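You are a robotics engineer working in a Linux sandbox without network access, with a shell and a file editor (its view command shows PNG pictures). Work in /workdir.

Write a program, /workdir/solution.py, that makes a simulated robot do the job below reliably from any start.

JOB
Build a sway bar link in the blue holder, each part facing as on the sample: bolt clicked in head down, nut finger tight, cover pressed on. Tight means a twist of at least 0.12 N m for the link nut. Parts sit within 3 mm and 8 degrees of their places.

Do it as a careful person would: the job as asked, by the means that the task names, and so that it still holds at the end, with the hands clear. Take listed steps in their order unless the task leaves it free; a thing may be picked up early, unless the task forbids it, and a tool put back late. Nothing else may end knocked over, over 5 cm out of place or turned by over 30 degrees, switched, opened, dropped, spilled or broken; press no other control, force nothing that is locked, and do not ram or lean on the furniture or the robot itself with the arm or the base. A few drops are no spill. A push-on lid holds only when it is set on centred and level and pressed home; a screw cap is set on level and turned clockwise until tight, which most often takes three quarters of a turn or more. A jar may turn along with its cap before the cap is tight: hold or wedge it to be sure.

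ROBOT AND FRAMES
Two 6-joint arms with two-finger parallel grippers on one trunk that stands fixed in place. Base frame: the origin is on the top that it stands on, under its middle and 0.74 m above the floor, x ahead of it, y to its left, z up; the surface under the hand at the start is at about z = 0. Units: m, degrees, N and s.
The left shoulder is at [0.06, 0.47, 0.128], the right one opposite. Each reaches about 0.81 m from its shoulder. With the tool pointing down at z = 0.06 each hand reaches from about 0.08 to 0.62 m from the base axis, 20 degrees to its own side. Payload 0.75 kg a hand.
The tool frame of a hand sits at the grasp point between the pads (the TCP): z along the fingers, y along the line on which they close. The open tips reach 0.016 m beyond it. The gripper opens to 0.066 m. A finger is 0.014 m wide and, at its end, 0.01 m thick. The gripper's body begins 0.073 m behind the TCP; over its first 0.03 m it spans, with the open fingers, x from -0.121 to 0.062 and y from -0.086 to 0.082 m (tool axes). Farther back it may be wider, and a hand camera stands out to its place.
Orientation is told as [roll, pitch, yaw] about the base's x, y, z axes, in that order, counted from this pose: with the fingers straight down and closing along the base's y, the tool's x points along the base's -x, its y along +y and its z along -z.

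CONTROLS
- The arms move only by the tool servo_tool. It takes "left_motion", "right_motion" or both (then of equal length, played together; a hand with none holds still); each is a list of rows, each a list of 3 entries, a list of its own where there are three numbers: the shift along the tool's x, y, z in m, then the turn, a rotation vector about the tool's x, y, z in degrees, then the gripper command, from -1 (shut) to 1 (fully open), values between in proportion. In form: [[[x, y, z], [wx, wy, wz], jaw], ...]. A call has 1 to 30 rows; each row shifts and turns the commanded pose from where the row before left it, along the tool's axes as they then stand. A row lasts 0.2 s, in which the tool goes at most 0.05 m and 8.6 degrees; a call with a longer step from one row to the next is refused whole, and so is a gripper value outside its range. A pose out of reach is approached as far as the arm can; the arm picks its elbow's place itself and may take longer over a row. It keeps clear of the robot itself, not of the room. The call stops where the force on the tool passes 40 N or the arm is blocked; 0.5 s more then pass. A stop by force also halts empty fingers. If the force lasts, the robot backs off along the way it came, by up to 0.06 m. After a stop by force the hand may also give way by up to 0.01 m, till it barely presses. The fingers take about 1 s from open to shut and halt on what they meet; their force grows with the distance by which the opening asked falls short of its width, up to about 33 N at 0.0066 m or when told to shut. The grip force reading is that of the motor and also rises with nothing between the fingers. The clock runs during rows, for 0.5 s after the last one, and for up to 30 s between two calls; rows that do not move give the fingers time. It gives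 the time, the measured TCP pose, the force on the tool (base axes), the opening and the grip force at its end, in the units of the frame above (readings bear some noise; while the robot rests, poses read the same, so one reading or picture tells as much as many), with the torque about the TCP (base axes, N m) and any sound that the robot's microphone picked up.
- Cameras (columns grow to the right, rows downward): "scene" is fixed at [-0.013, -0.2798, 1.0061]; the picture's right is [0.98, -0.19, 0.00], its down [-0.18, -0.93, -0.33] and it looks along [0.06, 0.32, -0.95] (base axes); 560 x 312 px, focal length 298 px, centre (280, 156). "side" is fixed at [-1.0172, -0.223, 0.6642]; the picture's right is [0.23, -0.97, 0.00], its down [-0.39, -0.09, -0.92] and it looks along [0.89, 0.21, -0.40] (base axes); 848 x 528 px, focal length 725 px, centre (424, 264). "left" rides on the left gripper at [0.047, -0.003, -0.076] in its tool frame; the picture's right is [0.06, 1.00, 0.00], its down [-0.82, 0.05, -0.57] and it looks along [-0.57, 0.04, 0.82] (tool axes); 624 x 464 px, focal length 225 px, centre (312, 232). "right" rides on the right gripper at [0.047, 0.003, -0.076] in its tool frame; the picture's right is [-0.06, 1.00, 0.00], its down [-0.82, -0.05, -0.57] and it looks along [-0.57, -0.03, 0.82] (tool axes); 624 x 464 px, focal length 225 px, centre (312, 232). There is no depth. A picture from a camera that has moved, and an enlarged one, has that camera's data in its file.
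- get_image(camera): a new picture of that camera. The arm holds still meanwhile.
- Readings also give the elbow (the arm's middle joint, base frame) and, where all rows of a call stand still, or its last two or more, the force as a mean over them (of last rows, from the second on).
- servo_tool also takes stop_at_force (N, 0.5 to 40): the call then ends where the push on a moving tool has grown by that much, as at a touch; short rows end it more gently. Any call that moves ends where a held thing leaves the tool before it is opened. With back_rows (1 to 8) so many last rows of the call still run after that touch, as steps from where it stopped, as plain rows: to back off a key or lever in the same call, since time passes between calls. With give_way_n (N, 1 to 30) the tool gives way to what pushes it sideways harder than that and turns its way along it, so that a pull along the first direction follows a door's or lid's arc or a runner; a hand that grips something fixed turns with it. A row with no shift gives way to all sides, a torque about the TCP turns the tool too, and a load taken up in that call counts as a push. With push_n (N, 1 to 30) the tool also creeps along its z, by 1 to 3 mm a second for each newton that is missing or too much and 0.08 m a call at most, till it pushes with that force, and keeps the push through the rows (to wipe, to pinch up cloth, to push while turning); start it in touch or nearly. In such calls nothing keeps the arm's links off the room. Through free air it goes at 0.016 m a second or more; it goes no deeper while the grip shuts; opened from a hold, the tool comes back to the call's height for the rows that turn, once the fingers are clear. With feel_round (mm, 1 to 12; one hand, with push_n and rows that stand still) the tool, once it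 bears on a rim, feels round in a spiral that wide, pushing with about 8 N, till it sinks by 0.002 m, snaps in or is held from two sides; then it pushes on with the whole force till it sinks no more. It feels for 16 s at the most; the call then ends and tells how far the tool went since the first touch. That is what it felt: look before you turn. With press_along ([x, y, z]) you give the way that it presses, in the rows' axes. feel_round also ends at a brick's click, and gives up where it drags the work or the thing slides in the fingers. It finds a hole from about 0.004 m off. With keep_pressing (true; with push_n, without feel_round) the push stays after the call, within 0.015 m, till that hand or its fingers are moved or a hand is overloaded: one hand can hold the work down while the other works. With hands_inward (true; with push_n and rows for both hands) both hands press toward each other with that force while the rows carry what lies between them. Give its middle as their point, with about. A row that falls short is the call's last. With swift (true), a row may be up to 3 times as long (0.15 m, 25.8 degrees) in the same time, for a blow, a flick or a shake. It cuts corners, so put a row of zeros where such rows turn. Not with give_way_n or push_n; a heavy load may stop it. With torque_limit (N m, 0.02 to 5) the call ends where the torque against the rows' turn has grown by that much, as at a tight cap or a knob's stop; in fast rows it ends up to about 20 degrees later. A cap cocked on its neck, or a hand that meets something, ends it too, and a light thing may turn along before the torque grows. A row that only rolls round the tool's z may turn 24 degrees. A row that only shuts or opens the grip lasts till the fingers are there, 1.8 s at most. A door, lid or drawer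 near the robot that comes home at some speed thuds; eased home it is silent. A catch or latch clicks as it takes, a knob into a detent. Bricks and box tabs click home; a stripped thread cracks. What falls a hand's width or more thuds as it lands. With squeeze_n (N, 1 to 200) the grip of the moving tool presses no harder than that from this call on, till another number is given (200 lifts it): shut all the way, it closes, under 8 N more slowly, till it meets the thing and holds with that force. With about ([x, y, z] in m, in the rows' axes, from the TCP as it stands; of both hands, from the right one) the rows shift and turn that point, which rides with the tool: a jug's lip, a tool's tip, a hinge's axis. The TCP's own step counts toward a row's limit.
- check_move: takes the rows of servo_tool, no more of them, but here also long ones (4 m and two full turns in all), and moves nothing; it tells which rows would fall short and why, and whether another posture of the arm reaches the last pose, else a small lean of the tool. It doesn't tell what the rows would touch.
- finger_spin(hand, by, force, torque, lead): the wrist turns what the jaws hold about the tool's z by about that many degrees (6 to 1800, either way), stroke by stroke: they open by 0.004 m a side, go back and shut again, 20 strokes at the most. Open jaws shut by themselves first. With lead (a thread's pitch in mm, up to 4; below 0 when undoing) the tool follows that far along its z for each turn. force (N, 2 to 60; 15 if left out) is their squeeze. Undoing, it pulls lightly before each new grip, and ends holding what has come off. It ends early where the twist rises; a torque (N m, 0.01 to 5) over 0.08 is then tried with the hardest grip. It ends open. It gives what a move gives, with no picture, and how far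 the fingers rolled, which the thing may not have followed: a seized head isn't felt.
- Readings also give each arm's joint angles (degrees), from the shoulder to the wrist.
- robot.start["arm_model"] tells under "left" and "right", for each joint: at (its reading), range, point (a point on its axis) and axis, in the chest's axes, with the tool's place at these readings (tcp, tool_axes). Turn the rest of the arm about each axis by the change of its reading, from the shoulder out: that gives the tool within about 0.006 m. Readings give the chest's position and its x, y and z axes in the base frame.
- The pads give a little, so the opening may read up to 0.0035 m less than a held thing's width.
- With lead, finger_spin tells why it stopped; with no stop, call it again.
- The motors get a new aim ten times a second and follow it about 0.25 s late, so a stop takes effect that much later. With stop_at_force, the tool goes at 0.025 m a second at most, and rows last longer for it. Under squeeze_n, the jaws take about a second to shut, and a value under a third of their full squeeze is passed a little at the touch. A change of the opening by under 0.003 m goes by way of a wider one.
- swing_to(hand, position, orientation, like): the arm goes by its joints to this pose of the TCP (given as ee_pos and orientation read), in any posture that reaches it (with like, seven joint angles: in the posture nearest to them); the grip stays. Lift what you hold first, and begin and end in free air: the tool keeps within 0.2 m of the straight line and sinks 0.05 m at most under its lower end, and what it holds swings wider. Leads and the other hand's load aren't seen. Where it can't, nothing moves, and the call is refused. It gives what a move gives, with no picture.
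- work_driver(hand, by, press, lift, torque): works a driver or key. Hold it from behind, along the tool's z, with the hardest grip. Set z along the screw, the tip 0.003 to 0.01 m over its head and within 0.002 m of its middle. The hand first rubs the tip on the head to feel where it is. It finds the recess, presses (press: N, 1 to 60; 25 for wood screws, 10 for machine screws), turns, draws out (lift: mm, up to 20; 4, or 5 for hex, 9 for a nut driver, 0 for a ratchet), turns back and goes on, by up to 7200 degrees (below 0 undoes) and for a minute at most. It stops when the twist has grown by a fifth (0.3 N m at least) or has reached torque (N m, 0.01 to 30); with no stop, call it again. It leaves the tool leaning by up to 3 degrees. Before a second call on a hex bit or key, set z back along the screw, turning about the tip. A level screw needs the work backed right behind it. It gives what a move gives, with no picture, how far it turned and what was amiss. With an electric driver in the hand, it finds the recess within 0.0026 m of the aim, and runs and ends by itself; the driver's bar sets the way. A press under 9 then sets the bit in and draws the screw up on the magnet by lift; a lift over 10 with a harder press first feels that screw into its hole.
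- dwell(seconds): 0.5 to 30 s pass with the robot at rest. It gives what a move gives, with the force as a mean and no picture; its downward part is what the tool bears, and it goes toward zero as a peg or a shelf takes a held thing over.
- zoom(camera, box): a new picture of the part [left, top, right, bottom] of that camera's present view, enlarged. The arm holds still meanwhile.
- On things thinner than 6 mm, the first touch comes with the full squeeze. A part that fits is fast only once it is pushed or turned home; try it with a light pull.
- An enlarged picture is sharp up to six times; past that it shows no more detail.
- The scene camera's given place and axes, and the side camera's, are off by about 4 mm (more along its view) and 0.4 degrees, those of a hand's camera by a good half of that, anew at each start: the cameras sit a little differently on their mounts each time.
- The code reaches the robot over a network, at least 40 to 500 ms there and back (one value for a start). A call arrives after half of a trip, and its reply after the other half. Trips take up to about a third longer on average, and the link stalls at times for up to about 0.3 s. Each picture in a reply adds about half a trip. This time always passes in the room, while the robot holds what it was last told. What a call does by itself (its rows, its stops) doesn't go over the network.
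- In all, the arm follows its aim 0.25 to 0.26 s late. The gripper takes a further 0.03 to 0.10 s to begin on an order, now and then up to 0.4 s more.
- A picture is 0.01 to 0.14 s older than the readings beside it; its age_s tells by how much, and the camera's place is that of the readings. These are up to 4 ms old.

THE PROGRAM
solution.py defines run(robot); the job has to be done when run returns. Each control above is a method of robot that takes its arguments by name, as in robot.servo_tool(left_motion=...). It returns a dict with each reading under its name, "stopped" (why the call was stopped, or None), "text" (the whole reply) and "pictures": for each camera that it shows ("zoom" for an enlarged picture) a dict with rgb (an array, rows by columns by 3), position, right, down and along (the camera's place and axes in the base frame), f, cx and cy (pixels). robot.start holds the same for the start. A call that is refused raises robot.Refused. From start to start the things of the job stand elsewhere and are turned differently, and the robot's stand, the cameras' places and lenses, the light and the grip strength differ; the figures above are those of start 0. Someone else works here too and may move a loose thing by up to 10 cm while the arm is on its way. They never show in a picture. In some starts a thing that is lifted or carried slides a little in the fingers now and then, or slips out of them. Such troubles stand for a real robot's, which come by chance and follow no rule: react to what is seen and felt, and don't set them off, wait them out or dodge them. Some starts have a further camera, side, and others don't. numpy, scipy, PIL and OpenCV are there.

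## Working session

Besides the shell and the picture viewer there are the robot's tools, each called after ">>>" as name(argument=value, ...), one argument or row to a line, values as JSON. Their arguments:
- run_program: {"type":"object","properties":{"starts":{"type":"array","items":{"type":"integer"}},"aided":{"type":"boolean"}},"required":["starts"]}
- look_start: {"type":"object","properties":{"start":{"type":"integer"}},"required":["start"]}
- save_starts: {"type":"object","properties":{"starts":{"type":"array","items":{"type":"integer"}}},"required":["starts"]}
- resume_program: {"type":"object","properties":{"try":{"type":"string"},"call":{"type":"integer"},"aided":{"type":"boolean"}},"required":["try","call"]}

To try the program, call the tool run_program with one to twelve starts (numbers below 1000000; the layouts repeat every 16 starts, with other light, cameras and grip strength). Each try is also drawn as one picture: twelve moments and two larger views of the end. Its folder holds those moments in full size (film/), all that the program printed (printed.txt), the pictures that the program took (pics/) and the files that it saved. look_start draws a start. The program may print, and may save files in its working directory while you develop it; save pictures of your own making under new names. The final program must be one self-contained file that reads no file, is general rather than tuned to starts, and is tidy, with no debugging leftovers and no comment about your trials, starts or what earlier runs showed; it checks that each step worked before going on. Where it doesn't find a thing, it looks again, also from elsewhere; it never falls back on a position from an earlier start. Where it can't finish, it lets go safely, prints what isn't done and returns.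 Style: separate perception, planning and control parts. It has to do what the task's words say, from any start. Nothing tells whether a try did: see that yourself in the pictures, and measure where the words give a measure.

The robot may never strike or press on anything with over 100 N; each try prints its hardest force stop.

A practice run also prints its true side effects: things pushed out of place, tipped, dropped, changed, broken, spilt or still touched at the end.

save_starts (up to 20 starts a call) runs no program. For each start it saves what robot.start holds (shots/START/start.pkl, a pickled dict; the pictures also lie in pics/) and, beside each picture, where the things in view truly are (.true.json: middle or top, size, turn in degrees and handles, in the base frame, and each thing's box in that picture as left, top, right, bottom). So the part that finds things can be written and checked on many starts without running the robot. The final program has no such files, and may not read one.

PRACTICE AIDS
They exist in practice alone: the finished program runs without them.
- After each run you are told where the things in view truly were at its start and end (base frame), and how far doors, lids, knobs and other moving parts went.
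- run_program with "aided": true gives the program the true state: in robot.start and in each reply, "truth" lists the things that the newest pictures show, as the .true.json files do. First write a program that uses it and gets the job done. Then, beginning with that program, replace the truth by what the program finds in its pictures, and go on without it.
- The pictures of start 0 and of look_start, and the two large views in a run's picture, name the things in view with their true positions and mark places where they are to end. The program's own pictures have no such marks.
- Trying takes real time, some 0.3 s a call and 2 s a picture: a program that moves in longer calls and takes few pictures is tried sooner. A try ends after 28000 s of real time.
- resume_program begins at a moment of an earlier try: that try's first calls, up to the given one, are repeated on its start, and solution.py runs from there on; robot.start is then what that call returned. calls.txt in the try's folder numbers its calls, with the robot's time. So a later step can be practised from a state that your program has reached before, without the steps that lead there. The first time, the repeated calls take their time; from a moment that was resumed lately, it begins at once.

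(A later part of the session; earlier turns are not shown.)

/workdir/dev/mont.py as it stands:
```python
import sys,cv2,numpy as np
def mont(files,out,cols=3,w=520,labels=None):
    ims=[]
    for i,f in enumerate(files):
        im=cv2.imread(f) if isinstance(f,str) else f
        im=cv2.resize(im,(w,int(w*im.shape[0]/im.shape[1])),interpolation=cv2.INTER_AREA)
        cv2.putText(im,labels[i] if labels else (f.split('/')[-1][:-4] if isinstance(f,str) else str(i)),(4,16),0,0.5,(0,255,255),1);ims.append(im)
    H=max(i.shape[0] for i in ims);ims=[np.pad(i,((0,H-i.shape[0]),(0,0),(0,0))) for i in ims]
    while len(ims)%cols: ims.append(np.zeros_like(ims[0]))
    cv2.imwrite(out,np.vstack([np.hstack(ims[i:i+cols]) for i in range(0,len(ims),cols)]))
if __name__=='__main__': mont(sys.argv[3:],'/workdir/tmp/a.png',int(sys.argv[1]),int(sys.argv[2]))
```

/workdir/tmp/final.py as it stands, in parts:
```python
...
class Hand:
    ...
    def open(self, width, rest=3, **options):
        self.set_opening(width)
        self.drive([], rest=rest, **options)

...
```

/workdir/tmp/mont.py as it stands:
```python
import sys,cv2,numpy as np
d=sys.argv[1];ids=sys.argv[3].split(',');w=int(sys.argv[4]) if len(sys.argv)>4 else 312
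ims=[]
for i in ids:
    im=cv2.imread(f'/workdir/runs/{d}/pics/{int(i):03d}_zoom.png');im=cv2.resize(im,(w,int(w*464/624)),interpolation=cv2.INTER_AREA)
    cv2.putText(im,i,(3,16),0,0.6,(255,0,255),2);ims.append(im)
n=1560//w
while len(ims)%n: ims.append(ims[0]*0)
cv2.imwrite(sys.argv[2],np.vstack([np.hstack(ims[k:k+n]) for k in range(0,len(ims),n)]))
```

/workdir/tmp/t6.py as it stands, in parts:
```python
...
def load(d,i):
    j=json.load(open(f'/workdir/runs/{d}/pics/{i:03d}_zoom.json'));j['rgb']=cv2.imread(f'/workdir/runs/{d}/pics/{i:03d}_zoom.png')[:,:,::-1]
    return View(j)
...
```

>>> run_program(
  starts=[272,273,275,276,277,278,279,280,282,284,285,287],
)

```text
start 272: the program ran to its end; ended at 1121 s after 758 calls; force stops 0; side effects: none; picture: runs/068_start272/film.png
truly, at the start (base frame, m): dished washer middle [0.058, 0.124, 0.023], turned -73.0 degrees; red bushing middle [-0.071, 0.221, 0.014], turned -158.0 degrees; red bushing middle [0.008, -0.259, 0.029], turned -66.0 degrees; dished washer middle [0.153, -0.267, 0.018], turned -66.0 degrees; black spacer middle [0.097, -0.028, 0.036], turned 175.0 degrees; dished washer middle [0.068, -0.233, 0.023], turned -66.0 degrees; red bushing middle [0.056, -0.181, 0.01], turned 121.0 degrees; red bushing middle [0.12, 0.143, 0.029], turned -73.0 degrees; dished washer middle [-0.023, 0.167, 0.018], turned -73.0 degrees; long link bolt middle [0.101, 0.205, 0.091], turned -73.0 degrees; link nut middle [0.034, -0.319, 0.023], turned -66.0 degrees; yellow nut cover middle [0.074, -0.344, 0.018], turned -62.0 degrees; sample sign middle [0.29, -0.265, 0.023], turned -90.0 degrees; sample link middle [0.29, -0.14, 0.094], turned -90.0 degrees; washer fluid jug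 middle [0.49, -0.52, 0.135], turned -82.0 degrees; grease tube middle [0.49, 0.31, 0.075], turned -96.0 degrees
truly, at the end (base frame, m): dished washer middle [0.07, -0.05, 0.032], turned -59.0 degrees; red bushing middle [0.069, -0.05, 0.141], turned -7.0 degrees; red bushing middle [0.07, -0.05, 0.161], turned -91.0 degrees; dished washer middle [0.07, -0.05, 0.17], turned -47.0 degrees; black spacer middle [0.07, -0.05, 0.101], turned -111.0 degrees; dished washer middle [0.07, -0.05, 0.132], turned -52.0 degrees; red bushing middle [0.07, -0.05, 0.041], turned 103.0 degrees; red bushing middle [0.07, -0.05, 0.062], turned -91.0 degrees; dished washer middle [0.07, -0.049, 0.07], turned -64.0 degrees; long link bolt middle [0.07, -0.05, 0.104], turned -91.0 degrees; link nut middle [0.07, -0.05, 0.178], turned -110.0 degrees; yellow nut cover middle [0.07, -0.05, 0.183], turned -6.0 degrees; washer fluid jug middle [0.49, -0.52, 0.135], turned -82.0 degrees; sample sign middle [0.29, -0.265, 0.023], turned -90.0 degrees; grease tube middle [0.49, 0.31, 0.075], turned -96.0 degrees; nut board middle [0.082, -0.265, 0.013], turned -66.0 degrees
The link is built: bolt clicked in, nut tight, cover pressed on.

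start 273: the program ran to its end; ended at 1192 s after 835 calls; force stops 0; side effects: none; picture: runs/068_start273/film.png
truly, at the start (base frame, m): dished washer middle [0.177, -0.175, 0.023], turned 97.0 degrees; red bushing middle [-0.013, -0.219, 0.01], turned -97.0 degrees; red bushing middle [0.151, 0.164, 0.029], turned 92.0 degrees; dished washer middle [0.018, 0.223, 0.018], turned 92.0 degrees; black spacer middle [0.151, -0.088, 0.028], turned 28.0 degrees; dished washer middle [0.086, 0.161, 0.023], turned 92.0 degrees; red bushing middle [0.008, 0.307, 0.01], turned 73.0 degrees; red bushing middle [0.112, -0.183, 0.029], turned 97.0 degrees; dished washer middle [0.249, -0.231, 0.018], turned 97.0 degrees; long link bolt middle [0.12, -0.248, 0.091], turned 97.0 degrees; link nut middle [0.148, 0.229, 0.023], turned 92.0 degrees; yellow nut cover middle [0.222, 0.051, 0.009], turned 139.0 degrees; bolt board middle [0.181, -0.21, 0.017], turned 97.0 degrees; nut board middle [0.084, 0.196, 0.013], turned 92.0 degrees
truly, at the end (base frame, m): dished washer middle [0.13, 0.0, 0.132], turned 124.0 degrees; red bushing middle [0.13, 0.0, 0.141], turned -128.0 degrees; red bushing middle [0.13, -0.001, 0.062], turned 79.0 degrees; dished washer middle [0.13, 0.0, 0.07], turned 106.0 degrees; black spacer middle [0.13, 0.001, 0.101], turned 44.0 degrees; dished washer middle [0.13, 0.0, 0.032], turned 63.0 degrees; red bushing middle [0.13, 0.0, 0.041], turned 17.0 degrees; red bushing middle [0.13, 0.0, 0.161], turned 96.0 degrees; dished washer middle [0.13, 0.001, 0.17], turned 126.0 degrees; long link bolt middle [0.13, 0.0, 0.104], turned 90.0 degrees; link nut middle [0.13, 0.0, 0.178], turned 32.0 degrees; yellow nut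 cover middle [0.13, 0.0, 0.183], turned 144.0 degrees; bolt board middle [0.181, -0.21, 0.017], turned 97.0 degrees; nut board middle [0.084, 0.196, 0.013], turned 92.0 degrees
The link is built: bolt clicked in, nut tight, cover pressed on.

start 275: the program ran to its end; ended at 1359 s after 682 calls; force stops 0; side effects: none; picture: runs/068_start275/film.png
truly, at the start (base frame, m): dished washer middle [0.198, -0.151, 0.023], turned 77.0 degrees; red bushing middle [0.153, -0.316, 0.01], turned -149.0 degrees; red bushing middle [0.251, 0.193, 0.029], turned 97.0 degrees; dished washer middle [0.115, 0.242, 0.018], turned 97.0 degrees; black spacer middle [-0.003, -0.195, 0.028], turned -174.0 degrees; dished washer middle [0.187, 0.185, 0.023], turned 97.0 degrees; red bushing middle [0.297, 0.276, 0.01], turned 24.0 degrees; red bushing middle [0.134, -0.137, 0.029], turned 77.0 degrees; dished washer middle [0.247, -0.228, 0.018], turned 77.0 degrees; long link bolt middle [0.12, -0.2, 0.091], turned 77.0 degrees; link nut middle [0.244, 0.257, 0.023], turned 97.0 degrees; yellow nut cover middle [0.031, 0.301, 0.009], turned -62.0 degrees; bolt board middle [0.19, -0.185, 0.017], turned 77.0 degrees; nut board middle [0.183, 0.22, 0.013], turned 97.0 degrees
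truly, at the end (base frame, m): dished washer middle [0.131, 0.0, 0.132], turned 74.0 degrees; red bushing middle [0.129, 0.0, 0.141], turned 102.0 degrees; red bushing middle [0.13, -0.001, 0.062], turned 64.0 degrees; dished washer middle [0.13, 0.0, 0.07], turned 88.0 degrees; black spacer middle [0.131, 0.0, 0.101], turned 167.0 degrees; dished washer middle [0.129, 0.0, 0.032], turned 70.0 degrees; red bushing middle [0.13, 0.001, 0.041], turned -57.0 degrees; red bushing middle [0.13, 0.0, 0.161], turned 72.0 degrees; dished washer middle [0.131, 0.0, 0.17], turned 100.0 degrees; long link bolt middle [0.13, 0.0, 0.104], turned 91.0 degrees; link nut middle [0.13, 0.0, 0.178], turned 19.0 degrees; yellow nut cover middle [0.13, 0.0, 0.183], turned -171.0 degrees; nut board middle [0.183, 0.22, 0.013], turned 97.0 degrees; bolt board middle [0.19, -0.185, 0.017], turned 77.0 degrees
The link is built: bolt clicked in, nut tight, cover pressed on.

start 276: the program ran to its end; ended at 1193 s after 817 calls; force stops 0; side effects: none; picture: runs/068_start276/film.png
truly, at the start (base frame, m): dished washer middle [0.18, -0.207, 0.023], turned 80.0 degrees; red bushing middle [-0.032, -0.18, 0.01], turned 134.0 degrees; red bushing middle [0.154, 0.136, 0.029], turned 95.0 degrees; dished washer middle [0.019, 0.19, 0.018], turned 95.0 degrees; black spacer middle [0.271, -0.338, 0.028], turned -67.0 degrees; dished washer middle [0.089, 0.13, 0.023], turned 95.0 degrees; red bushing middle [0.098, 0.289, 0.01], turned -42.0 degrees; red bushing middle [0.116, -0.196, 0.029], turned 80.0 degrees; dished washer middle [0.232, -0.283, 0.018], turned 80.0 degrees; long link bolt middle [0.104, -0.26, 0.091], turned 80.0 degrees; link nut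 middle [0.148, 0.2, 0.023], turned 95.0 degrees; yellow nut cover middle [0.104, -0.034, 0.017], turned 92.0 degrees; bolt board middle [0.174, -0.242, 0.017], turned 80.0 degrees; nut board middle [0.086, 0.165, 0.013], turned 95.0 degrees
truly, at the end (base frame, m): dished washer middle [0.131, 0.0, 0.132], turned 59.0 degrees; red bushing middle [0.129, 0.0, 0.041], turned 121.0 degrees; red bushing middle [0.13, 0.0, 0.062], turned 101.0 degrees; dished washer middle [0.131, 0.0, 0.07], turned 105.0 degrees; black spacer middle [0.13, 0.0, 0.101], turned 34.0 degrees; dished washer middle [0.13, 0.0, 0.033], turned 70.0 degrees; red bushing middle [0.13, 0.0, 0.141], turned -103.0 degrees; red bushing middle [0.13, 0.0, 0.162], turned 76.0 degrees; dished washer middle [0.13, 0.0, 0.17], turned 106.0 degrees; long link bolt middle [0.13, 0.0, 0.104], turned 90.0 degrees; link nut middle [0.13, 0.0, 0.178], turned 31.0 degrees; yellow nut cover middle [0.13, 0.0, 0.183], turned 121.0 degrees; bolt board middle [0.174, -0.242, 0.017], turned 80.0 degrees
Trying again: a bushing is not where it was seen.
The link is built: bolt clicked in, nut tight, cover pressed on.

start 277: the program ran to its end; ended at 1258 s after 899 calls; force stops 0; side effects: none; picture: runs/068_start277/film.png
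truly, at the start (base frame, m): dished washer middle [0.157, 0.109, 0.023], turned -105.0 degrees; red bushing middle [0.14, 0.189, 0.023], turned -177.0 degrees; red bushing middle [0.082, -0.226, 0.029], turned -126.0 degrees; dished washer middle [0.149, -0.355, 0.018], turned -126.0 degrees; black spacer middle [0.2, -0.063, 0.008], turned 179.0 degrees; dished washer middle [0.135, -0.264, 0.023], turned -126.0 degrees; red bushing middle [0.211, -0.313, 0.019], turned -92.0 degrees; red bushing middle [0.219, 0.092, 0.029], turned -105.0 degrees; dished washer middle [0.111, 0.189, 0.018], turned -105.0 degrees; long link bolt middle [0.237, 0.154, 0.091], turned -105.0 degrees; link nut middle [0.044, -0.278, 0.023], turned -126.0 degrees; yellow nut cover middle [0.246, -0.066, 0.009], turned 59.0 degrees; washer fluid jug middle [0.54, -0.52, 0.135], turned -82.0 degrees; sample sign middle [0.34, -0.265, 0.023], turned -90.0 degrees; grease tube middle [0.54, 0.31, 0.075], turned -96.0 degrees; sample link middle [0.34, -0.14, 0.094], turned -90.0 degrees
truly, at the end (base frame, m): dished washer middle [0.12, -0.05, 0.132], turned -102.0 degrees; red bushing middle [0.12, -0.05, 0.141], turned 100.0 degrees; red bushing middle [0.12, -0.05, 0.062], turned -138.0 degrees; dished washer middle [0.12, -0.05, 0.07], turned -125.0 degrees; black spacer middle [0.12, -0.05, 0.101], turned 51.0 degrees; dished washer middle [0.12, -0.05, 0.032], turned -132.0 degrees; red bushing middle [0.12, -0.05, 0.041], turned -19.0 degrees; red bushing middle [0.12, -0.05, 0.161], turned -107.0 degrees; dished washer middle [0.12, -0.05, 0.17], turned -118.0 degrees; long link bolt middle [0.12, -0.05, 0.104], turned -149.0 degrees; link nut middle [0.12, -0.05, 0.178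], turned 178.0 degrees; yellow nut cover middle [0.12, -0.05, 0.183], turned 43.0 degrees; washer fluid jug middle [0.54, -0.52, 0.135], turned -82.0 degrees; sample sign middle [0.34, -0.265, 0.023], turned -90.0 degrees; nut board middle [0.114, -0.292, 0.013], turned -126.0 degrees; grease tube middle [0.54, 0.31, 0.075], turned -96.0 degrees
The link is built: bolt clicked in, nut tight, cover pressed on.

start 278: the program ran to its end; ended at 1315 s after 867 calls; force stops 0; side effects: none; picture: runs/068_start278/film.png
truly, at the start (base frame, m): dished washer middle [0.152, 0.252, 0.023], turned -72.0 degrees; red bushing middle [0.092, 0.324, 0.019], turned 157.0 degrees; red bushing middle [0.1, -0.074, 0.029], turned -95.0 degrees; dished washer middle [0.223, -0.151, 0.018], turned -95.0 degrees; black spacer middle [0.133, 0.02, 0.036], turned -49.0 degrees; dished washer middle [0.164, -0.08, 0.023], turned -95.0 degrees; red bushing middle [0.039, -0.249, 0.01], turned -164.0 degrees; red bushing middle [0.214, 0.271, 0.029], turned -72.0 degrees; dished washer middle [0.071, 0.294, 0.018], turned -72.0 degrees; long link bolt middle [0.194, 0.333, 0.091], turned -72.0 degrees; link nut middle [0.094, -0.139, 0.023], turned -95.0 degrees; yellow nut cover middle [-0.022, -0.108, 0.009], turned -88.0 degrees; sample link middle [0.34, -0.04, 0.094], turned -90.0 degrees; sample sign middle [0.34, -0.165, 0.023], turned -90.0 degrees; nut board middle [0.161, -0.115, 0.013], turned -95.0 degrees; grease tube middle [0.54, 0.41, 0.075], turned -96.0 degrees
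truly, at the end (base frame, m): dished washer middle [0.12, 0.051, 0.132], turned -105.0 degrees; red bushing middle [0.12, 0.051, 0.041], turned -91.0 degrees; red bushing middle [0.12, 0.05, 0.062], turned -81.0 degrees; dished washer middle [0.12, 0.049, 0.07], turned -68.0 degrees; black spacer middle [0.121, 0.05, 0.101], turned -38.0 degrees; dished washer middle [0.12, 0.05, 0.033], turned -126.0 degrees; red bushing middle [0.12, 0.05, 0.141], turned 159.0 degrees; red bushing middle [0.12, 0.05, 0.162], turned -102.0 degrees; dished washer middle [0.12, 0.05, 0.17], turned 57.0 degrees; long link bolt middle [0.12, 0.05, 0.104], turned -90.0 degrees; link nut middle [0.12, 0.05, 0.178], turned -82.0 degrees; yellow nut cover middle [0.12, 0.05, 0.183], turned -144.0 degrees; washer fluid jug middle [0.54, -0.42, 0.135], turned -82.0 degrees; bolt board middle [0.142, 0.285, 0.017], turned -72.0 degrees; grease tube middle [0.54, 0.41, 0.075], turned -96.0 degrees; sample sign middle [0.34, -0.165, 0.023], turned -90.0 degrees
The link is built: bolt clicked in, nut tight, cover pressed on.

start 279: the program ran to its end; ended at 1152 s after 862 calls; force stops 0; side effects: none; picture: runs/068_start279/film.png
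truly, at the start (base frame, m): dished washer middle [0.192, 0.128, 0.023], turned -70.0 degrees; red bushing middle [0.087, 0.22, 0.013], turned -145.0 degrees; red bushing middle [0.046, -0.245, 0.029], turned -108.0 degrees; dished washer middle [0.15, -0.346, 0.018], turned -108.0 degrees; black spacer middle [0.215, -0.086, 0.028], turned 139.0 degrees; dished washer middle [0.108, -0.265, 0.023], turned -108.0 degrees; red bushing middle [0.091, -0.087, 0.018], turned 58.0 degrees; red bushing middle [0.253, 0.15, 0.029], turned -70.0 degrees; dished washer middle [0.108, 0.167, 0.018], turned -70.0 degrees; long link bolt middle [0.231, 0.211, 0.091], turned -70.0 degrees; link nut middle [0.026, -0.307, 0.023], turned -108.0 degrees; yellow nut cover middle [0.115, -0.155, 0.009], turned 145.0 degrees; sample link middle [0.29, -0.14, 0.094], turned -90.0 degrees; sample sign middle [0.29, -0.265, 0.023], turned -90.0 degrees; bolt board middle [0.18, 0.161, 0.017], turned -70.0 degrees; grease tube middle [0.49, 0.31, 0.075], turned -96.0 degrees
truly, at the end (base frame, m): dished washer middle [0.07, -0.051, 0.032], turned -122.0 degrees; red bushing middle [0.07, -0.05, 0.141], turned -23.0 degrees; red bushing middle [0.07, -0.05, 0.161], turned -118.0 degrees; dished washer middle [0.07, -0.05, 0.17], turned -79.0 degrees; black spacer middle [0.071, -0.05, 0.101], turned -151.0 degrees; dished washer middle [0.07, -0.051, 0.132], turned -125.0 degrees; red bushing middle [0.07, -0.05, 0.041], turned -141.0 degrees; red bushing middle [0.07, -0.05, 0.062], turned -92.0 degrees; dished washer middle [0.07, -0.05, 0.07], turned -87.0 degrees; long link bolt middle [0.07, -0.05, 0.104], turned -90.0 degrees; link nut middle [0.07, -0.05, 0.178], turned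 -172.0 degrees; yellow nut cover middle [0.07, -0.05, 0.183], turned 156.0 degrees; washer fluid jug middle [0.49, -0.52, 0.135], turned -82.0 degrees; sample sign middle [0.29, -0.265, 0.023], turned -90.0 degrees; grease tube middle [0.49, 0.31, 0.075], turned -96.0 degrees; nut board middle [0.097, -0.298, 0.013], turned -108.0 degrees
The link is built: bolt clicked in, nut tight, cover pressed on.

start 280: the program ran to its end; ended at 1336 s after 732 calls; force stops 0; side effects: none; picture: runs/068_start280/film.png
truly, at the start (base frame, m): dished washer middle [0.047, 0.209, 0.023], turned -96.0 degrees; red bushing middle [0.216, -0.016, 0.01], turned 173.0 degrees; red bushing middle [0.047, -0.157, 0.029], turned -81.0 degrees; dished washer middle [0.185, -0.201, 0.018], turned -81.0 degrees; black spacer middle [0.282, 0.077, 0.028], turned 33.0 degrees; dished washer middle [0.111, -0.147, 0.023], turned -81.0 degrees; red bushing middle [0.159, 0.124, 0.01], turned 114.0 degrees; red bushing middle [0.112, 0.202, 0.029], turned -96.0 degrees; dished washer middle [-0.011, 0.28, 0.018], turned -96.0 degrees; long link bolt middle [0.119, 0.266, 0.091], turned -96.0 degrees; link nut middle [0.057, -0.221, 0.023], turned -81.0 degrees; yellow nut cover middle [0.289, -0.134, 0.009], turned 140.0 degrees; washer fluid jug middle [0.54, -0.42, 0.135], turned -82.0 degrees; grease tube middle [0.54, 0.41, 0.075], turned -96.0 degrees; sample sign middle [0.34, -0.165, 0.023], turned -90.0 degrees; bolt board middle [0.051, 0.243, 0.017], turned -96.0 degrees
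truly, at the end (base frame, m): dished washer middle [0.12, 0.051, 0.132], turned -108.0 degrees; red bushing middle [0.12, 0.05, 0.041], turned 155.0 degrees; dished washer middle [0.12, 0.05, 0.07], turned -60.0 degrees; black spacer middle [0.12, 0.05, 0.101], turned -16.0 degrees; dished washer middle [0.12, 0.05, 0.033], turned -92.0 degrees; red bushing middle [0.12, 0.051, 0.141], turned 96.0 degrees; red bushing middle [0.119, 0.05, 0.162], turned -102.0 degrees; dished washer middle [0.12, 0.05, 0.17], turned -74.0 degrees; long link bolt middle [0.12, 0.05, 0.104], turned -90.0 degrees; link nut middle [0.12, 0.05, 0.178], turned -97.0 degrees; yellow nut cover middle [0.12, 0.05, 0.183], turned -141.0 degrees; washer fluid jug middle [0.54, -0.42, 0.135], turned -82.0 degrees; grease tube middle [0.54, 0.41, 0.075], turned -96.0 degrees; sample sign middle [0.34, -0.165, 0.023], turned -90.0 degrees; bolt board middle [0.051, 0.243, 0.017], turned -96.0 degrees; nut board middle [0.117, -0.181, 0.013], turned -81.0 degrees
The link is built: bolt clicked in, nut tight, cover pressed on.

start 282: the program ran to its end; ended at 1371 s after 753 calls; force stops 0; side effects: none; picture: runs/068_start282/film.png
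truly, at the start (base frame, m): dished washer middle [0.205, 0.226, 0.023], turned -114.0 degrees; red bushing middle [0.325, 0.345, 0.01], turned 83.0 degrees; red bushing middle [0.105, -0.14, 0.029], turned -95.0 degrees; dished washer middle [0.23, -0.216, 0.018], turned -95.0 degrees; black spacer middle [0.194, 0.039, 0.028], turned 16.0 degrees; dished washer middle [0.17, -0.146, 0.023], turned -95.0 degrees; red bushing middle [0.137, 0.027, 0.018], turned 167.0 degrees; red bushing middle [0.264, 0.199, 0.029], turned -114.0 degrees; dished washer middle [0.172, 0.311, 0.018], turned -114.0 degrees; long link bolt middle [0.291, 0.259, 0.091], turned -114.0 degrees; link nut middle [0.1, -0.205, 0.023], turned -95.0 degrees; yellow nut cover middle [0.211, -0.012, 0.009], turned -140.0 degrees; sample link middle [0.34, -0.04, 0.094], turned -90.0 degrees; sample sign middle [0.34, -0.165, 0.023], turned -90.0 degrees; grease tube middle [0.54, 0.41, 0.075], turned -96.0 degrees; nut board middle [0.167, -0.181, 0.013], turned -95.0 degrees
truly, at the end (base frame, m): dished washer middle [0.12, 0.05, 0.032], turned -141.0 degrees; red bushing middle [0.12, 0.049, 0.141], turned -132.0 degrees; red bushing middle [0.121, 0.05, 0.161], turned -108.0 degrees; dished washer middle [0.12, 0.05, 0.17], turned -78.0 degrees; black spacer middle [0.12, 0.05, 0.101], turned 48.0 degrees; dished washer middle [0.12, 0.049, 0.132], turned -109.0 degrees; red bushing middle [0.12, 0.05, 0.041], turned 150.0 degrees; red bushing middle [0.12, 0.05, 0.062], turned -141.0 degrees; dished washer middle [0.12, 0.05, 0.07], turned -114.0 degrees; long link bolt middle [0.12, 0.05, 0.104], turned -150.0 degrees; link nut middle [0.12, 0.05, 0.178], turned -83.0 degrees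; yellow nut cover middle [0.12, 0.05, 0.183], turned -150.0 degrees; washer fluid jug middle [0.54, -0.42, 0.135], turned -82.0 degrees; bolt board middle [0.219, 0.258, 0.017], turned -114.0 degrees; grease tube middle [0.54, 0.41, 0.075], turned -96.0 degrees; sample sign middle [0.34, -0.165, 0.023], turned -90.0 degrees
Trying again: a bushing is not where it was seen.
The link is built: bolt clicked in, nut tight, cover pressed on.

start 284: the program ran to its end; ended at 1271 s after 773 calls; force stops 0; side effects: none; picture: runs/068_start284/film.png
truly, at the start (base frame, m): dished washer middle [0.073, 0.175, 0.023], turned -70.0 degrees; red bushing middle [0.258, 0.123, 0.01], turned -98.0 degrees; red bushing middle [0.077, -0.154, 0.029], turned -76.0 degrees; dished washer middle [0.219, -0.187, 0.018], turned -76.0 degrees; black spacer middle [0.056, 0.061, 0.008], turned 74.0 degrees; dished washer middle [0.14, -0.139, 0.023], turned -76.0 degrees; red bushing middle [0.189, -0.185, 0.023], turned -99.0 degrees; red bushing middle [0.135, 0.197, 0.029], turned -70.0 degrees; dished washer middle [-0.01, 0.215, 0.018], turned -70.0 degrees; long link bolt middle [0.113, 0.258, 0.091], turned -70.0 degrees; link nut middle [0.093, -0.218, 0.023], turned -76.0 degrees; yellow nut cover middle [0.329, 0.107, 0.009], turned 10.0 degrees; sample link middle [0.34, -0.04, 0.094], turned -90.0 degrees; sample sign middle [0.34, -0.165, 0.023], turned -90.0 degrees; nut board middle [0.149, -0.173, 0.013], turned -76.0 degrees; bolt board middle [0.062, 0.208, 0.017], turned -70.0 degrees
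truly, at the end (base frame, m): dished washer middle [0.119, 0.05, 0.132], turned -87.0 degrees; red bushing middle [0.12, 0.05, 0.141], turned -131.0 degrees; red bushing middle [0.12, 0.049, 0.062], turned -85.0 degrees; dished washer middle [0.12, 0.05, 0.07], turned -66.0 degrees; black spacer middle [0.12, 0.05, 0.101], turned -94.0 degrees; dished washer middle [0.12, 0.05, 0.032], turned -43.0 degrees; red bushing middle [0.12, 0.05, 0.041], turned 176.0 degrees; red bushing middle [0.12, 0.05, 0.161], turned -87.0 degrees; dished washer middle [0.12, 0.049, 0.17], turned -58.0 degrees; long link bolt middle [0.12, 0.05, 0.104], turned -90.0 degrees; link nut middle [0.12, 0.05, 0.178], turned -110.0 degrees; yellow nut cover middle [0.12, 0.05, 0.183], turned -21.0 degrees; washer fluid jug middle [0.54, -0.42, 0.135], turned -82.0 degrees; grease tube middle [0.54, 0.41, 0.075], turned -96.0 degrees; sample sign middle [0.34, -0.165, 0.023], turned -90.0 degrees; nut board middle [0.149, -0.173, 0.013], turned -76.0 degrees
The link is built: bolt clicked in, nut tight, cover pressed on.

start 285: the program ran to its end; ended at 1232 s after 779 calls; force stops 0; side effects: none; picture: runs/068_start285/film.png
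truly, at the start (base frame, m): dished washer middle [0.233, 0.13, 0.023], turned -92.0 degrees; red bushing middle [0.256, 0.005, 0.01], turned -126.0 degrees; red bushing middle [0.072, -0.188, 0.029], turned -95.0 degrees; dished washer middle [0.196, -0.263, 0.018], turned -95.0 degrees; black spacer middle [0.14, -0.095, 0.036], turned 139.0 degrees; dished washer middle [0.137, -0.193, 0.023], turned -95.0 degrees; red bushing middle [0.092, -0.344, 0.01], turned -20.0 degrees; red bushing middle [0.298, 0.128, 0.029], turned -92.0 degrees; dished washer middle [0.17, 0.197, 0.018], turned -92.0 degrees; long link bolt middle [0.3, 0.193, 0.091], turned -92.0 degrees; link nut middle [0.067, -0.253, 0.023], turned -95.0 degrees; yellow nut cover middle [0.203, 0.028, 0.009], turned 169.0 degrees; sample link middle [0.34, -0.14, 0.094], turned -90.0 degrees; bolt board middle [0.234, 0.165, 0.017], turned -92.0 degrees; sample sign middle [0.34, -0.265, 0.023], turned -90.0 degrees; nut board middle [0.134, -0.228, 0.013], turned -95.0 degrees
truly, at the end (base frame, m): dished washer middle [0.121, -0.05, 0.032], turned -114.0 degrees; red bushing middle [0.12, -0.049, 0.041], turned 169.0 degrees; red bushing middle [0.12, -0.05, 0.161], turned -108.0 degrees; dished washer middle [0.12, -0.05, 0.17], turned -79.0 degrees; black spacer middle [0.12, -0.05, 0.101], turned 86.0 degrees; dished washer middle [0.12, -0.049, 0.132], turned -108.0 degrees; red bushing middle [0.12, -0.05, 0.141], turned -76.0 degrees; red bushing middle [0.12, -0.051, 0.062], turned -140.0 degrees; dished washer middle [0.12, -0.051, 0.07], turned -105.0 degrees; long link bolt middle [0.12, -0.05, 0.104], turned -150.0 degrees; link nut middle [0.12, -0.05, 0.178], turned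 -179.0 degrees; yellow nut cover middle [0.12, -0.05, 0.183], turned 175.0 degrees; washer fluid jug middle [0.54, -0.52, 0.135], turned -82.0 degrees; sample sign middle [0.34, -0.265, 0.023], turned -90.0 degrees; nut board middle [0.134, -0.228, 0.013], turned -95.0 degrees; grease tube middle [0.54, 0.31, 0.075], turned -96.0 degrees
The link is built: bolt clicked in, nut tight, cover pressed on.

start 287: the program ran to its end; ended at 1309 s after 797 calls; force stops 0; side effects: none; picture: runs/068_start287/film.png
truly, at the start (base frame, m): dished washer middle [0.183, 0.255, 0.023], turned -94.0 degrees; red bushing middle [0.0, 0.246, 0.01], turned 46.0 degrees; red bushing middle [-0.019, -0.099, 0.029], turned -91.0 degrees; dished washer middle [0.11, -0.165, 0.018], turned -91.0 degrees; black spacer middle [0.05, 0.343, 0.008], turned 85.0 degrees; dished washer middle [0.046, -0.099, 0.023], turned -91.0 degrees; red bushing middle [0.264, -0.066, 0.01], turned -160.0 degrees; red bushing middle [0.248, 0.25, 0.029], turned -94.0 degrees; dished washer middle [0.124, 0.325, 0.018], turned -94.0 degrees; long link bolt middle [0.253, 0.315, 0.091], turned -94.0 degrees; link nut middle [-0.02, -0.164, 0.023], turned -91.0 degrees; yellow nut cover middle [-0.02, -0.27, 0.009], turned 90.0 degrees; washer fluid jug middle [0.54, -0.42, 0.135], turned -82.0 degrees; bolt board middle [0.186, 0.29, 0.017], turned -94.0 degrees; sample sign middle [0.34, -0.165, 0.023], turned -90.0 degrees; grease tube middle [0.54, 0.41, 0.075], turned -96.0 degrees
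truly, at the end (base frame, m): dished washer middle [0.12, 0.05, 0.132], turned -118.0 degrees; red bushing middle [0.12, 0.049, 0.141], turned 62.0 degrees; red bushing middle [0.12, 0.05, 0.062], turned -55.0 degrees; dished washer middle [0.12, 0.05, 0.07], turned -94.0 degrees; black spacer middle [0.12, 0.05, 0.101], turned -95.0 degrees; dished washer middle [0.12, 0.05, 0.032], turned -73.0 degrees; red bushing middle [0.12, 0.05, 0.041], turned 141.0 degrees; red bushing middle [0.12, 0.05, 0.161], turned -132.0 degrees; dished washer middle [0.12, 0.05, 0.17], turned -118.0 degrees; long link bolt middle [0.12, 0.05, 0.104], turned -152.0 degrees; link nut middle [0.12, 0.05, 0.178], turned -174.0 degrees; yellow nut cover middle [0.12, 0.05, 0.183], turned 59.0 degrees; washer fluid jug middle [0.54, -0.42, 0.135], turned -82.0 degrees; bolt board middle [0.185, 0.291, 0.017], turned -94.0 degrees; grease tube middle [0.54, 0.41, 0.075], turned -96.0 degrees; sample sign middle [0.34, -0.165, 0.023], turned -90.0 degrees
Trying again: the left arm was stopped: stopped in row 7 (left hand): the held thing left the tool; the commanded pose is now the measured one.
Trying again: a spacer is not where it was seen.
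The link is built: bolt clicked in, nut tight, cover pressed on.
```

```bash
cd /workdir; cp solution.py tmp/solution_068.py; ls -d runs/068*
```

```text
runs/068_start272
runs/068_start273
runs/068_start275
runs/068_start276
runs/068_start277
runs/068_start278
runs/068_start279
runs/068_start280
runs/068_start282
runs/068_start284
runs/068_start285
runs/068_start287
```

View /workdir/runs/068_start280/film.png

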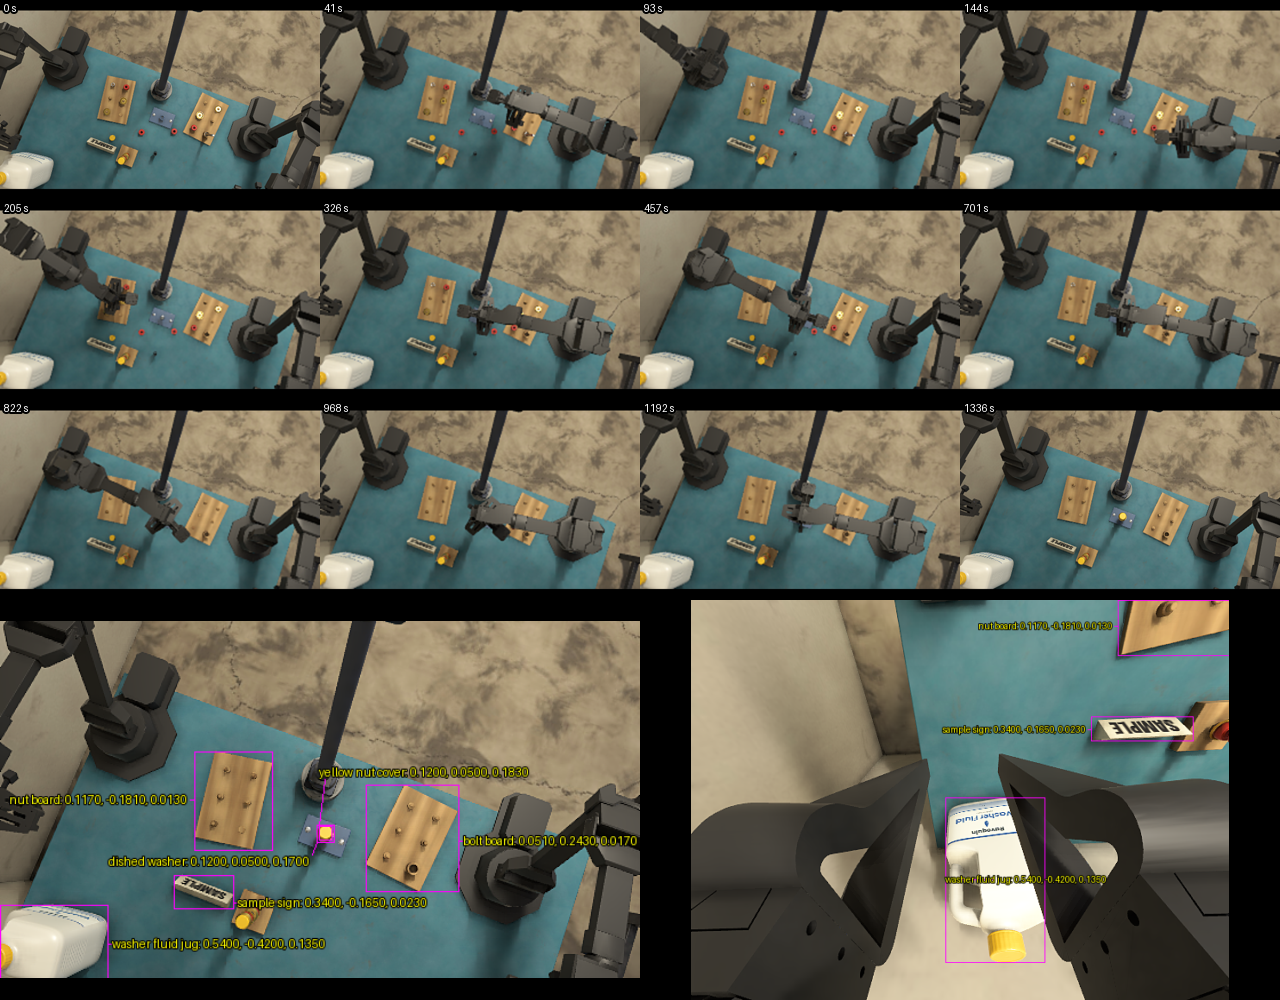

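```bash
cd /workdir; ls runs/068_start280/film; python3 - <<'E'
import glob,json,cv2,numpy as np
# for each try: the hand-camera close-ups of the link taken while checking the steps
import os
for s in (287,276,282,280):
    d=f'runs/068_start{s}'
    sc=sorted(glob.glob(d+'/pics/*_scene.png'));print(s,[os.path.basename(x) for x in sc])
E
grep -n "get_image" runs/068_start287/calls.txt | head -20
```

```text
00_0s.png
01_41s.png
02_93s.png
03_144s.png
04_205s.png
05_326s.png
06_457s.png
07_701s.png
08_822s.png
09_968s.png
10_1192s.png
11_1336s.png
287 ['000_scene.png', '006_scene.png', '330_scene.png', '346_scene.png']
276 ['000_scene.png', '007_scene.png', '381_scene.png']
282 ['000_scene.png', '006_scene.png', '180_scene.png']
280 ['000_scene.png', '006_scene.png']
5:5 9.1 s get_image
289:289 515.1 s get_image
305:305 537.2 s get_image
```

```bash
cd /workdir; python3 - <<'E'
import glob,json,cv2,numpy as np,os
def n(f): return int(os.path.basename(f).split('_')[0])
def scene(s,i):
    im=cv2.imread(f'runs/068_start{s}/pics/{i:03d}_scene.png');im=im[60:300,110:470];im=cv2.resize(im,(520,347),interpolation=cv2.INTER_CUBIC)
    cv2.putText(im,f'{s} #{i}',(3,18),0,0.6,(255,0,255),2);return im
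rows=[[scene(276,7),scene(276,381),scene(287,6)],[scene(282,6),scene(282,180),scene(287,330)]]
cv2.imwrite('tmp/o.png',np.vstack([np.hstack(r) for r in rows]))
# 280: pictures aimed at the link, in order
out=[]
for f in sorted(glob.glob('runs/068_start280/pics/*_zoom.json'),key=n):
    j=json.load(open(f));p=np.array(j['position'])
    if p[2]<0.5 and np.hypot(p[0]-0.12,p[1]-0.05)<0.2 and 75<n(f)<400: out.append(n(f))
print(len(out),out)
E
sed -n 270,306p runs/068_start287/calls.txt | paste - - - -; ls runs/068_start287/pics | grep png | sort -n | awk -F_ '$1>280 && $1<380' | paste - - - - - - - -
```

```text
55 [88, 89, 91, 102, 103, 105, 106, 116, 118, 126, 144, 145, 150, 152, 164, 166, 168, 170, 182, 185, 186, 200, 203, 212, 227, 228, 237, 239, 250, 268, 269, 277, 280, 291, 294, 296, 303, 306, 307, 318, 321, 325, 328, 338, 358, 359, 366, 369, 377, 379, 381, 383, 392, 396, 397]
270 488.6 s servo_tool	271 488.7 s zoom	272 490.7 s servo_tool	273 491.8 s servo_tool
274 493.0 s servo_tool	275 494.0 s servo_tool	276 495.3 s servo_tool	277 496.6 s servo_tool
278 497.8 s servo_tool	279 498.6 s servo_tool	280 500.7 s servo_tool	281 501.7 s servo_tool
282 503.5 s servo_tool	283 505.9 s servo_tool	284 507.3 s servo_tool	285 508.4 s servo_tool
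286 509.2 s swing_to	287 514.1 s servo_tool	288 514.9 s swing_to	289 515.1 s get_image
290 515.2 s zoom	291 515.5 s zoom	292 515.7 s zoom	293 515.9 s zoom
294 516.1 s zoom	295 516.3 s zoom	296 516.5 s zoom	297 516.7 s zoom
298 523.8 s servo_tool	299 523.9 s zoom	300 529.9 s servo_tool	301 530.0 s zoom
302 531.3 s servo_tool	303 536.2 s servo_tool	304 537.1 s swing_to	305 537.2 s get_image
306 537.4 s zoom			
284_zoom.png	291_zoom.png	293_zoom.png	297_zoom.png	307_zoom.png	309_zoom.png	311_zoom.png	330_scene.png
331_zoom.png	332_zoom.png	333_zoom.png	334_zoom.png	335_zoom.png	336_zoom.png	337_zoom.png	338_zoom.png
340_zoom.png	342_zoom.png	346_scene.png	347_zoom.png	348_zoom.png	349_zoom.png	350_zoom.png	351_zoom.png
352_zoom.png	353_zoom.png	354_zoom.png	356_zoom.png	358_zoom.png	360_zoom.png	365_zoom.png	369_zoom.png
370_zoom.png	377_zoom.png						
```

View /workdir/tmp/o.png

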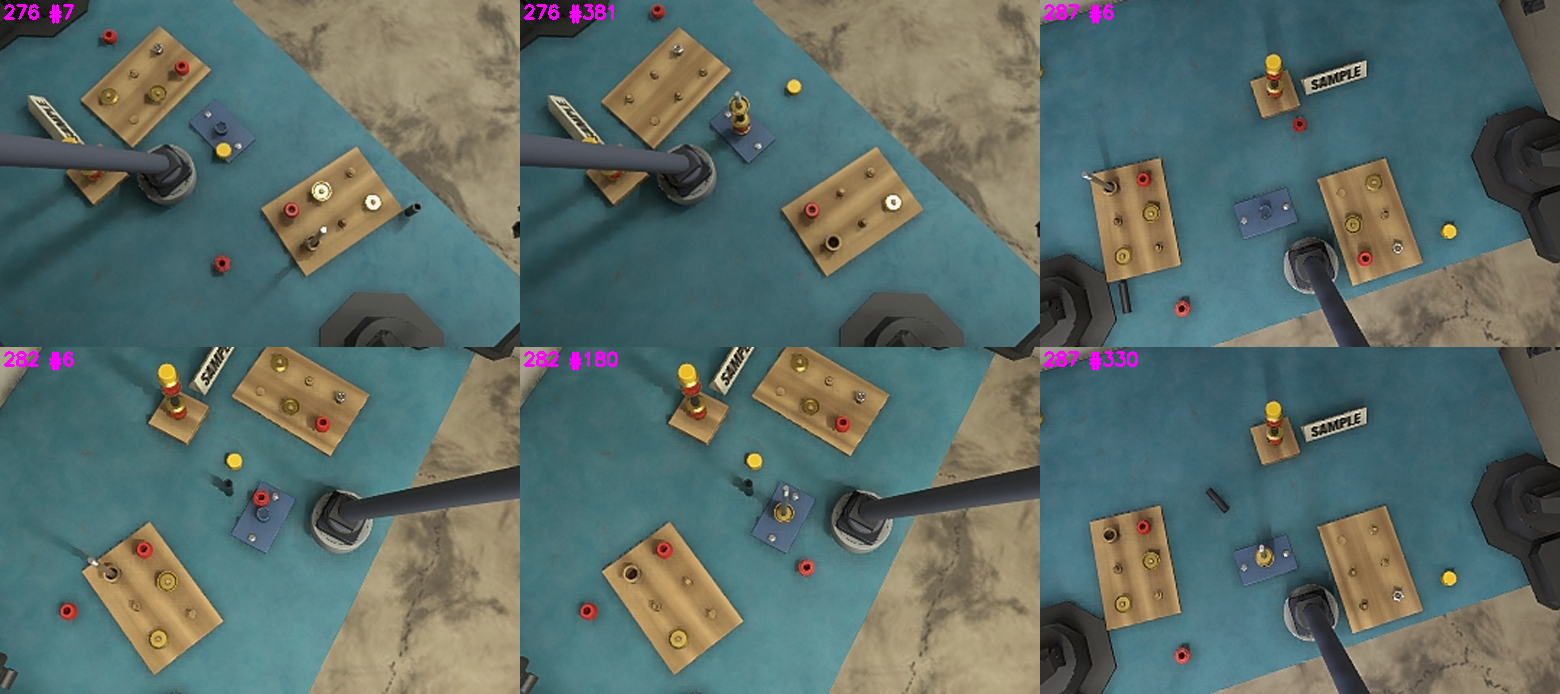

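```bash
cd /workdir; python3 tmp/mont.py 068_start280 tmp/a.png 170,212,250,296,338 312; python3 tmp/mont.py 068_start287 tmp/b.png 297,307,309,311,340,342,356,358,360,365 312; ls runs/068_start280/pics | grep zoom.png | sort -n | tail -3; python3 - <<'E'
import cv2,numpy as np,glob,os,json
def n(f): return int(os.path.basename(f).split('_')[0])
ims=[]
for s in (272,273,275,276,277,278,279,280,282,284,285,287):
    f=sorted(glob.glob(f'runs/068_start{s}/pics/*_zoom.png'),key=n)[-1];im=cv2.resize(cv2.imread(f),(260,193),interpolation=cv2.INTER_AREA)
    cv2.putText(im,str(s),(3,16),0,0.6,(255,0,255),2);ims.append(im)
cv2.imwrite('tmp/o.png',np.vstack([cv2.imread('tmp/a.png'),cv2.imread('tmp/b.png'),np.hstack(ims[:6]),np.hstack(ims[6:])]))
E
cmp solution.py runs/068_start287/solution.py && echo same; grep -n "open(\|truth\|pickle\|imwrite\|note(" solution.py | grep -v "hand.open(\|def open(\|self.open("
```

```text
772_zoom.png
777_zoom.png
788_zoom.png
same
```

View /workdir/tmp/o.png

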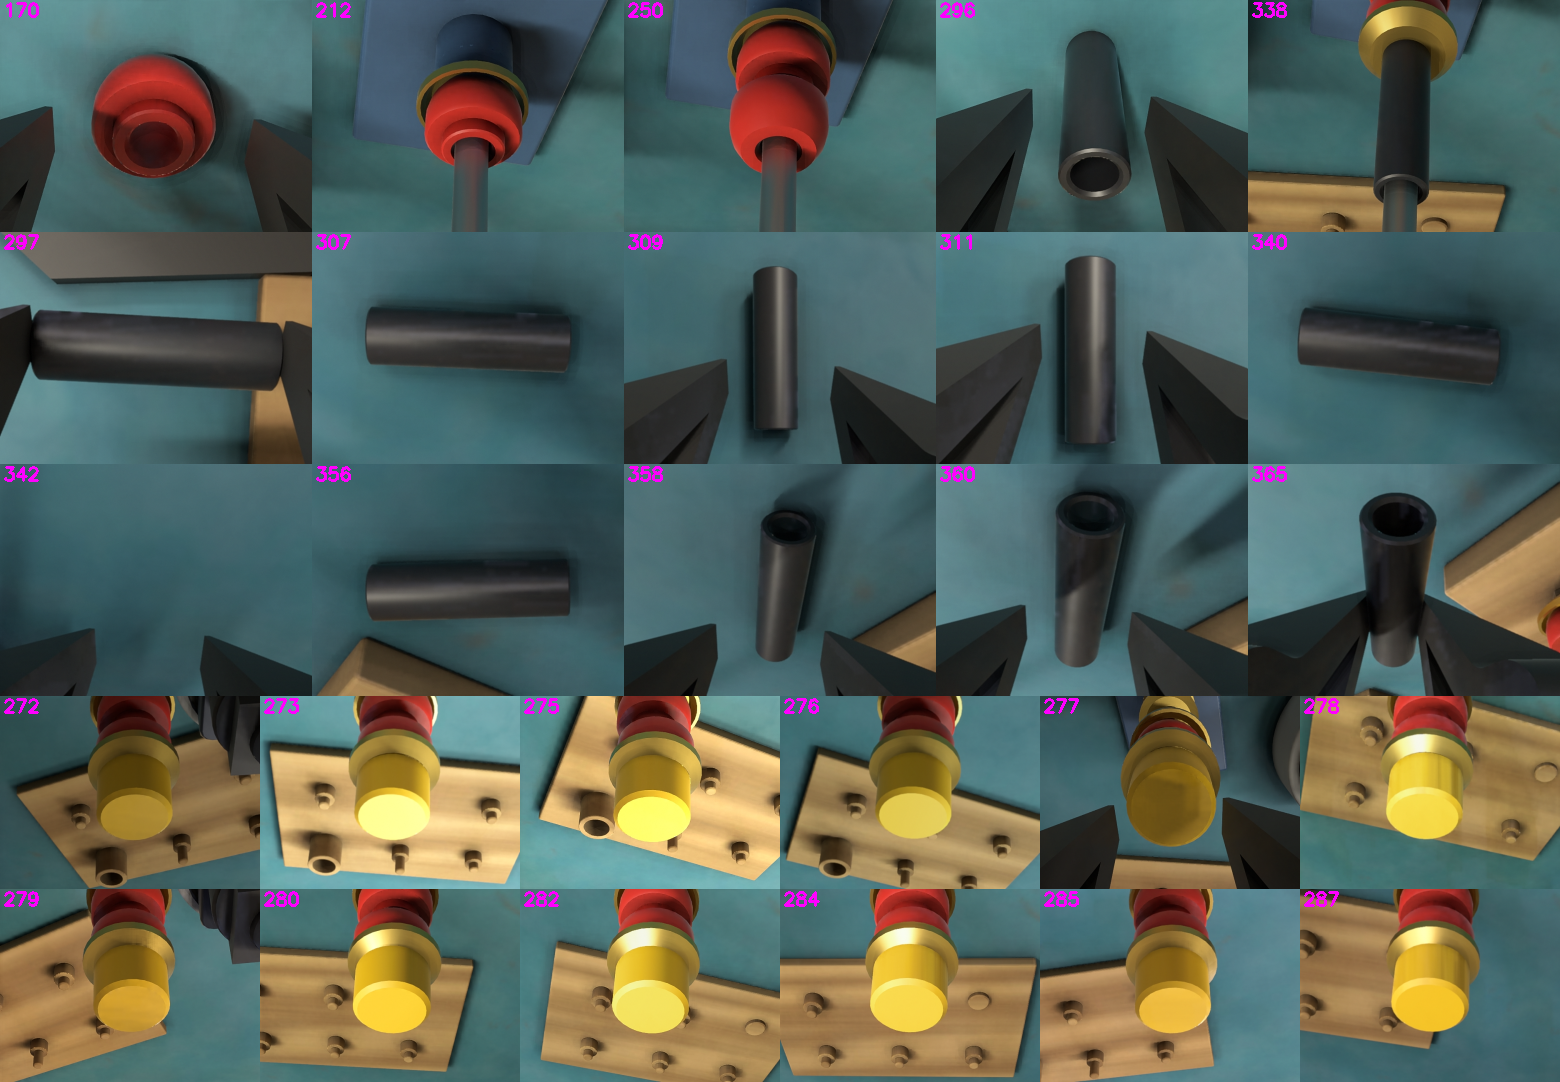

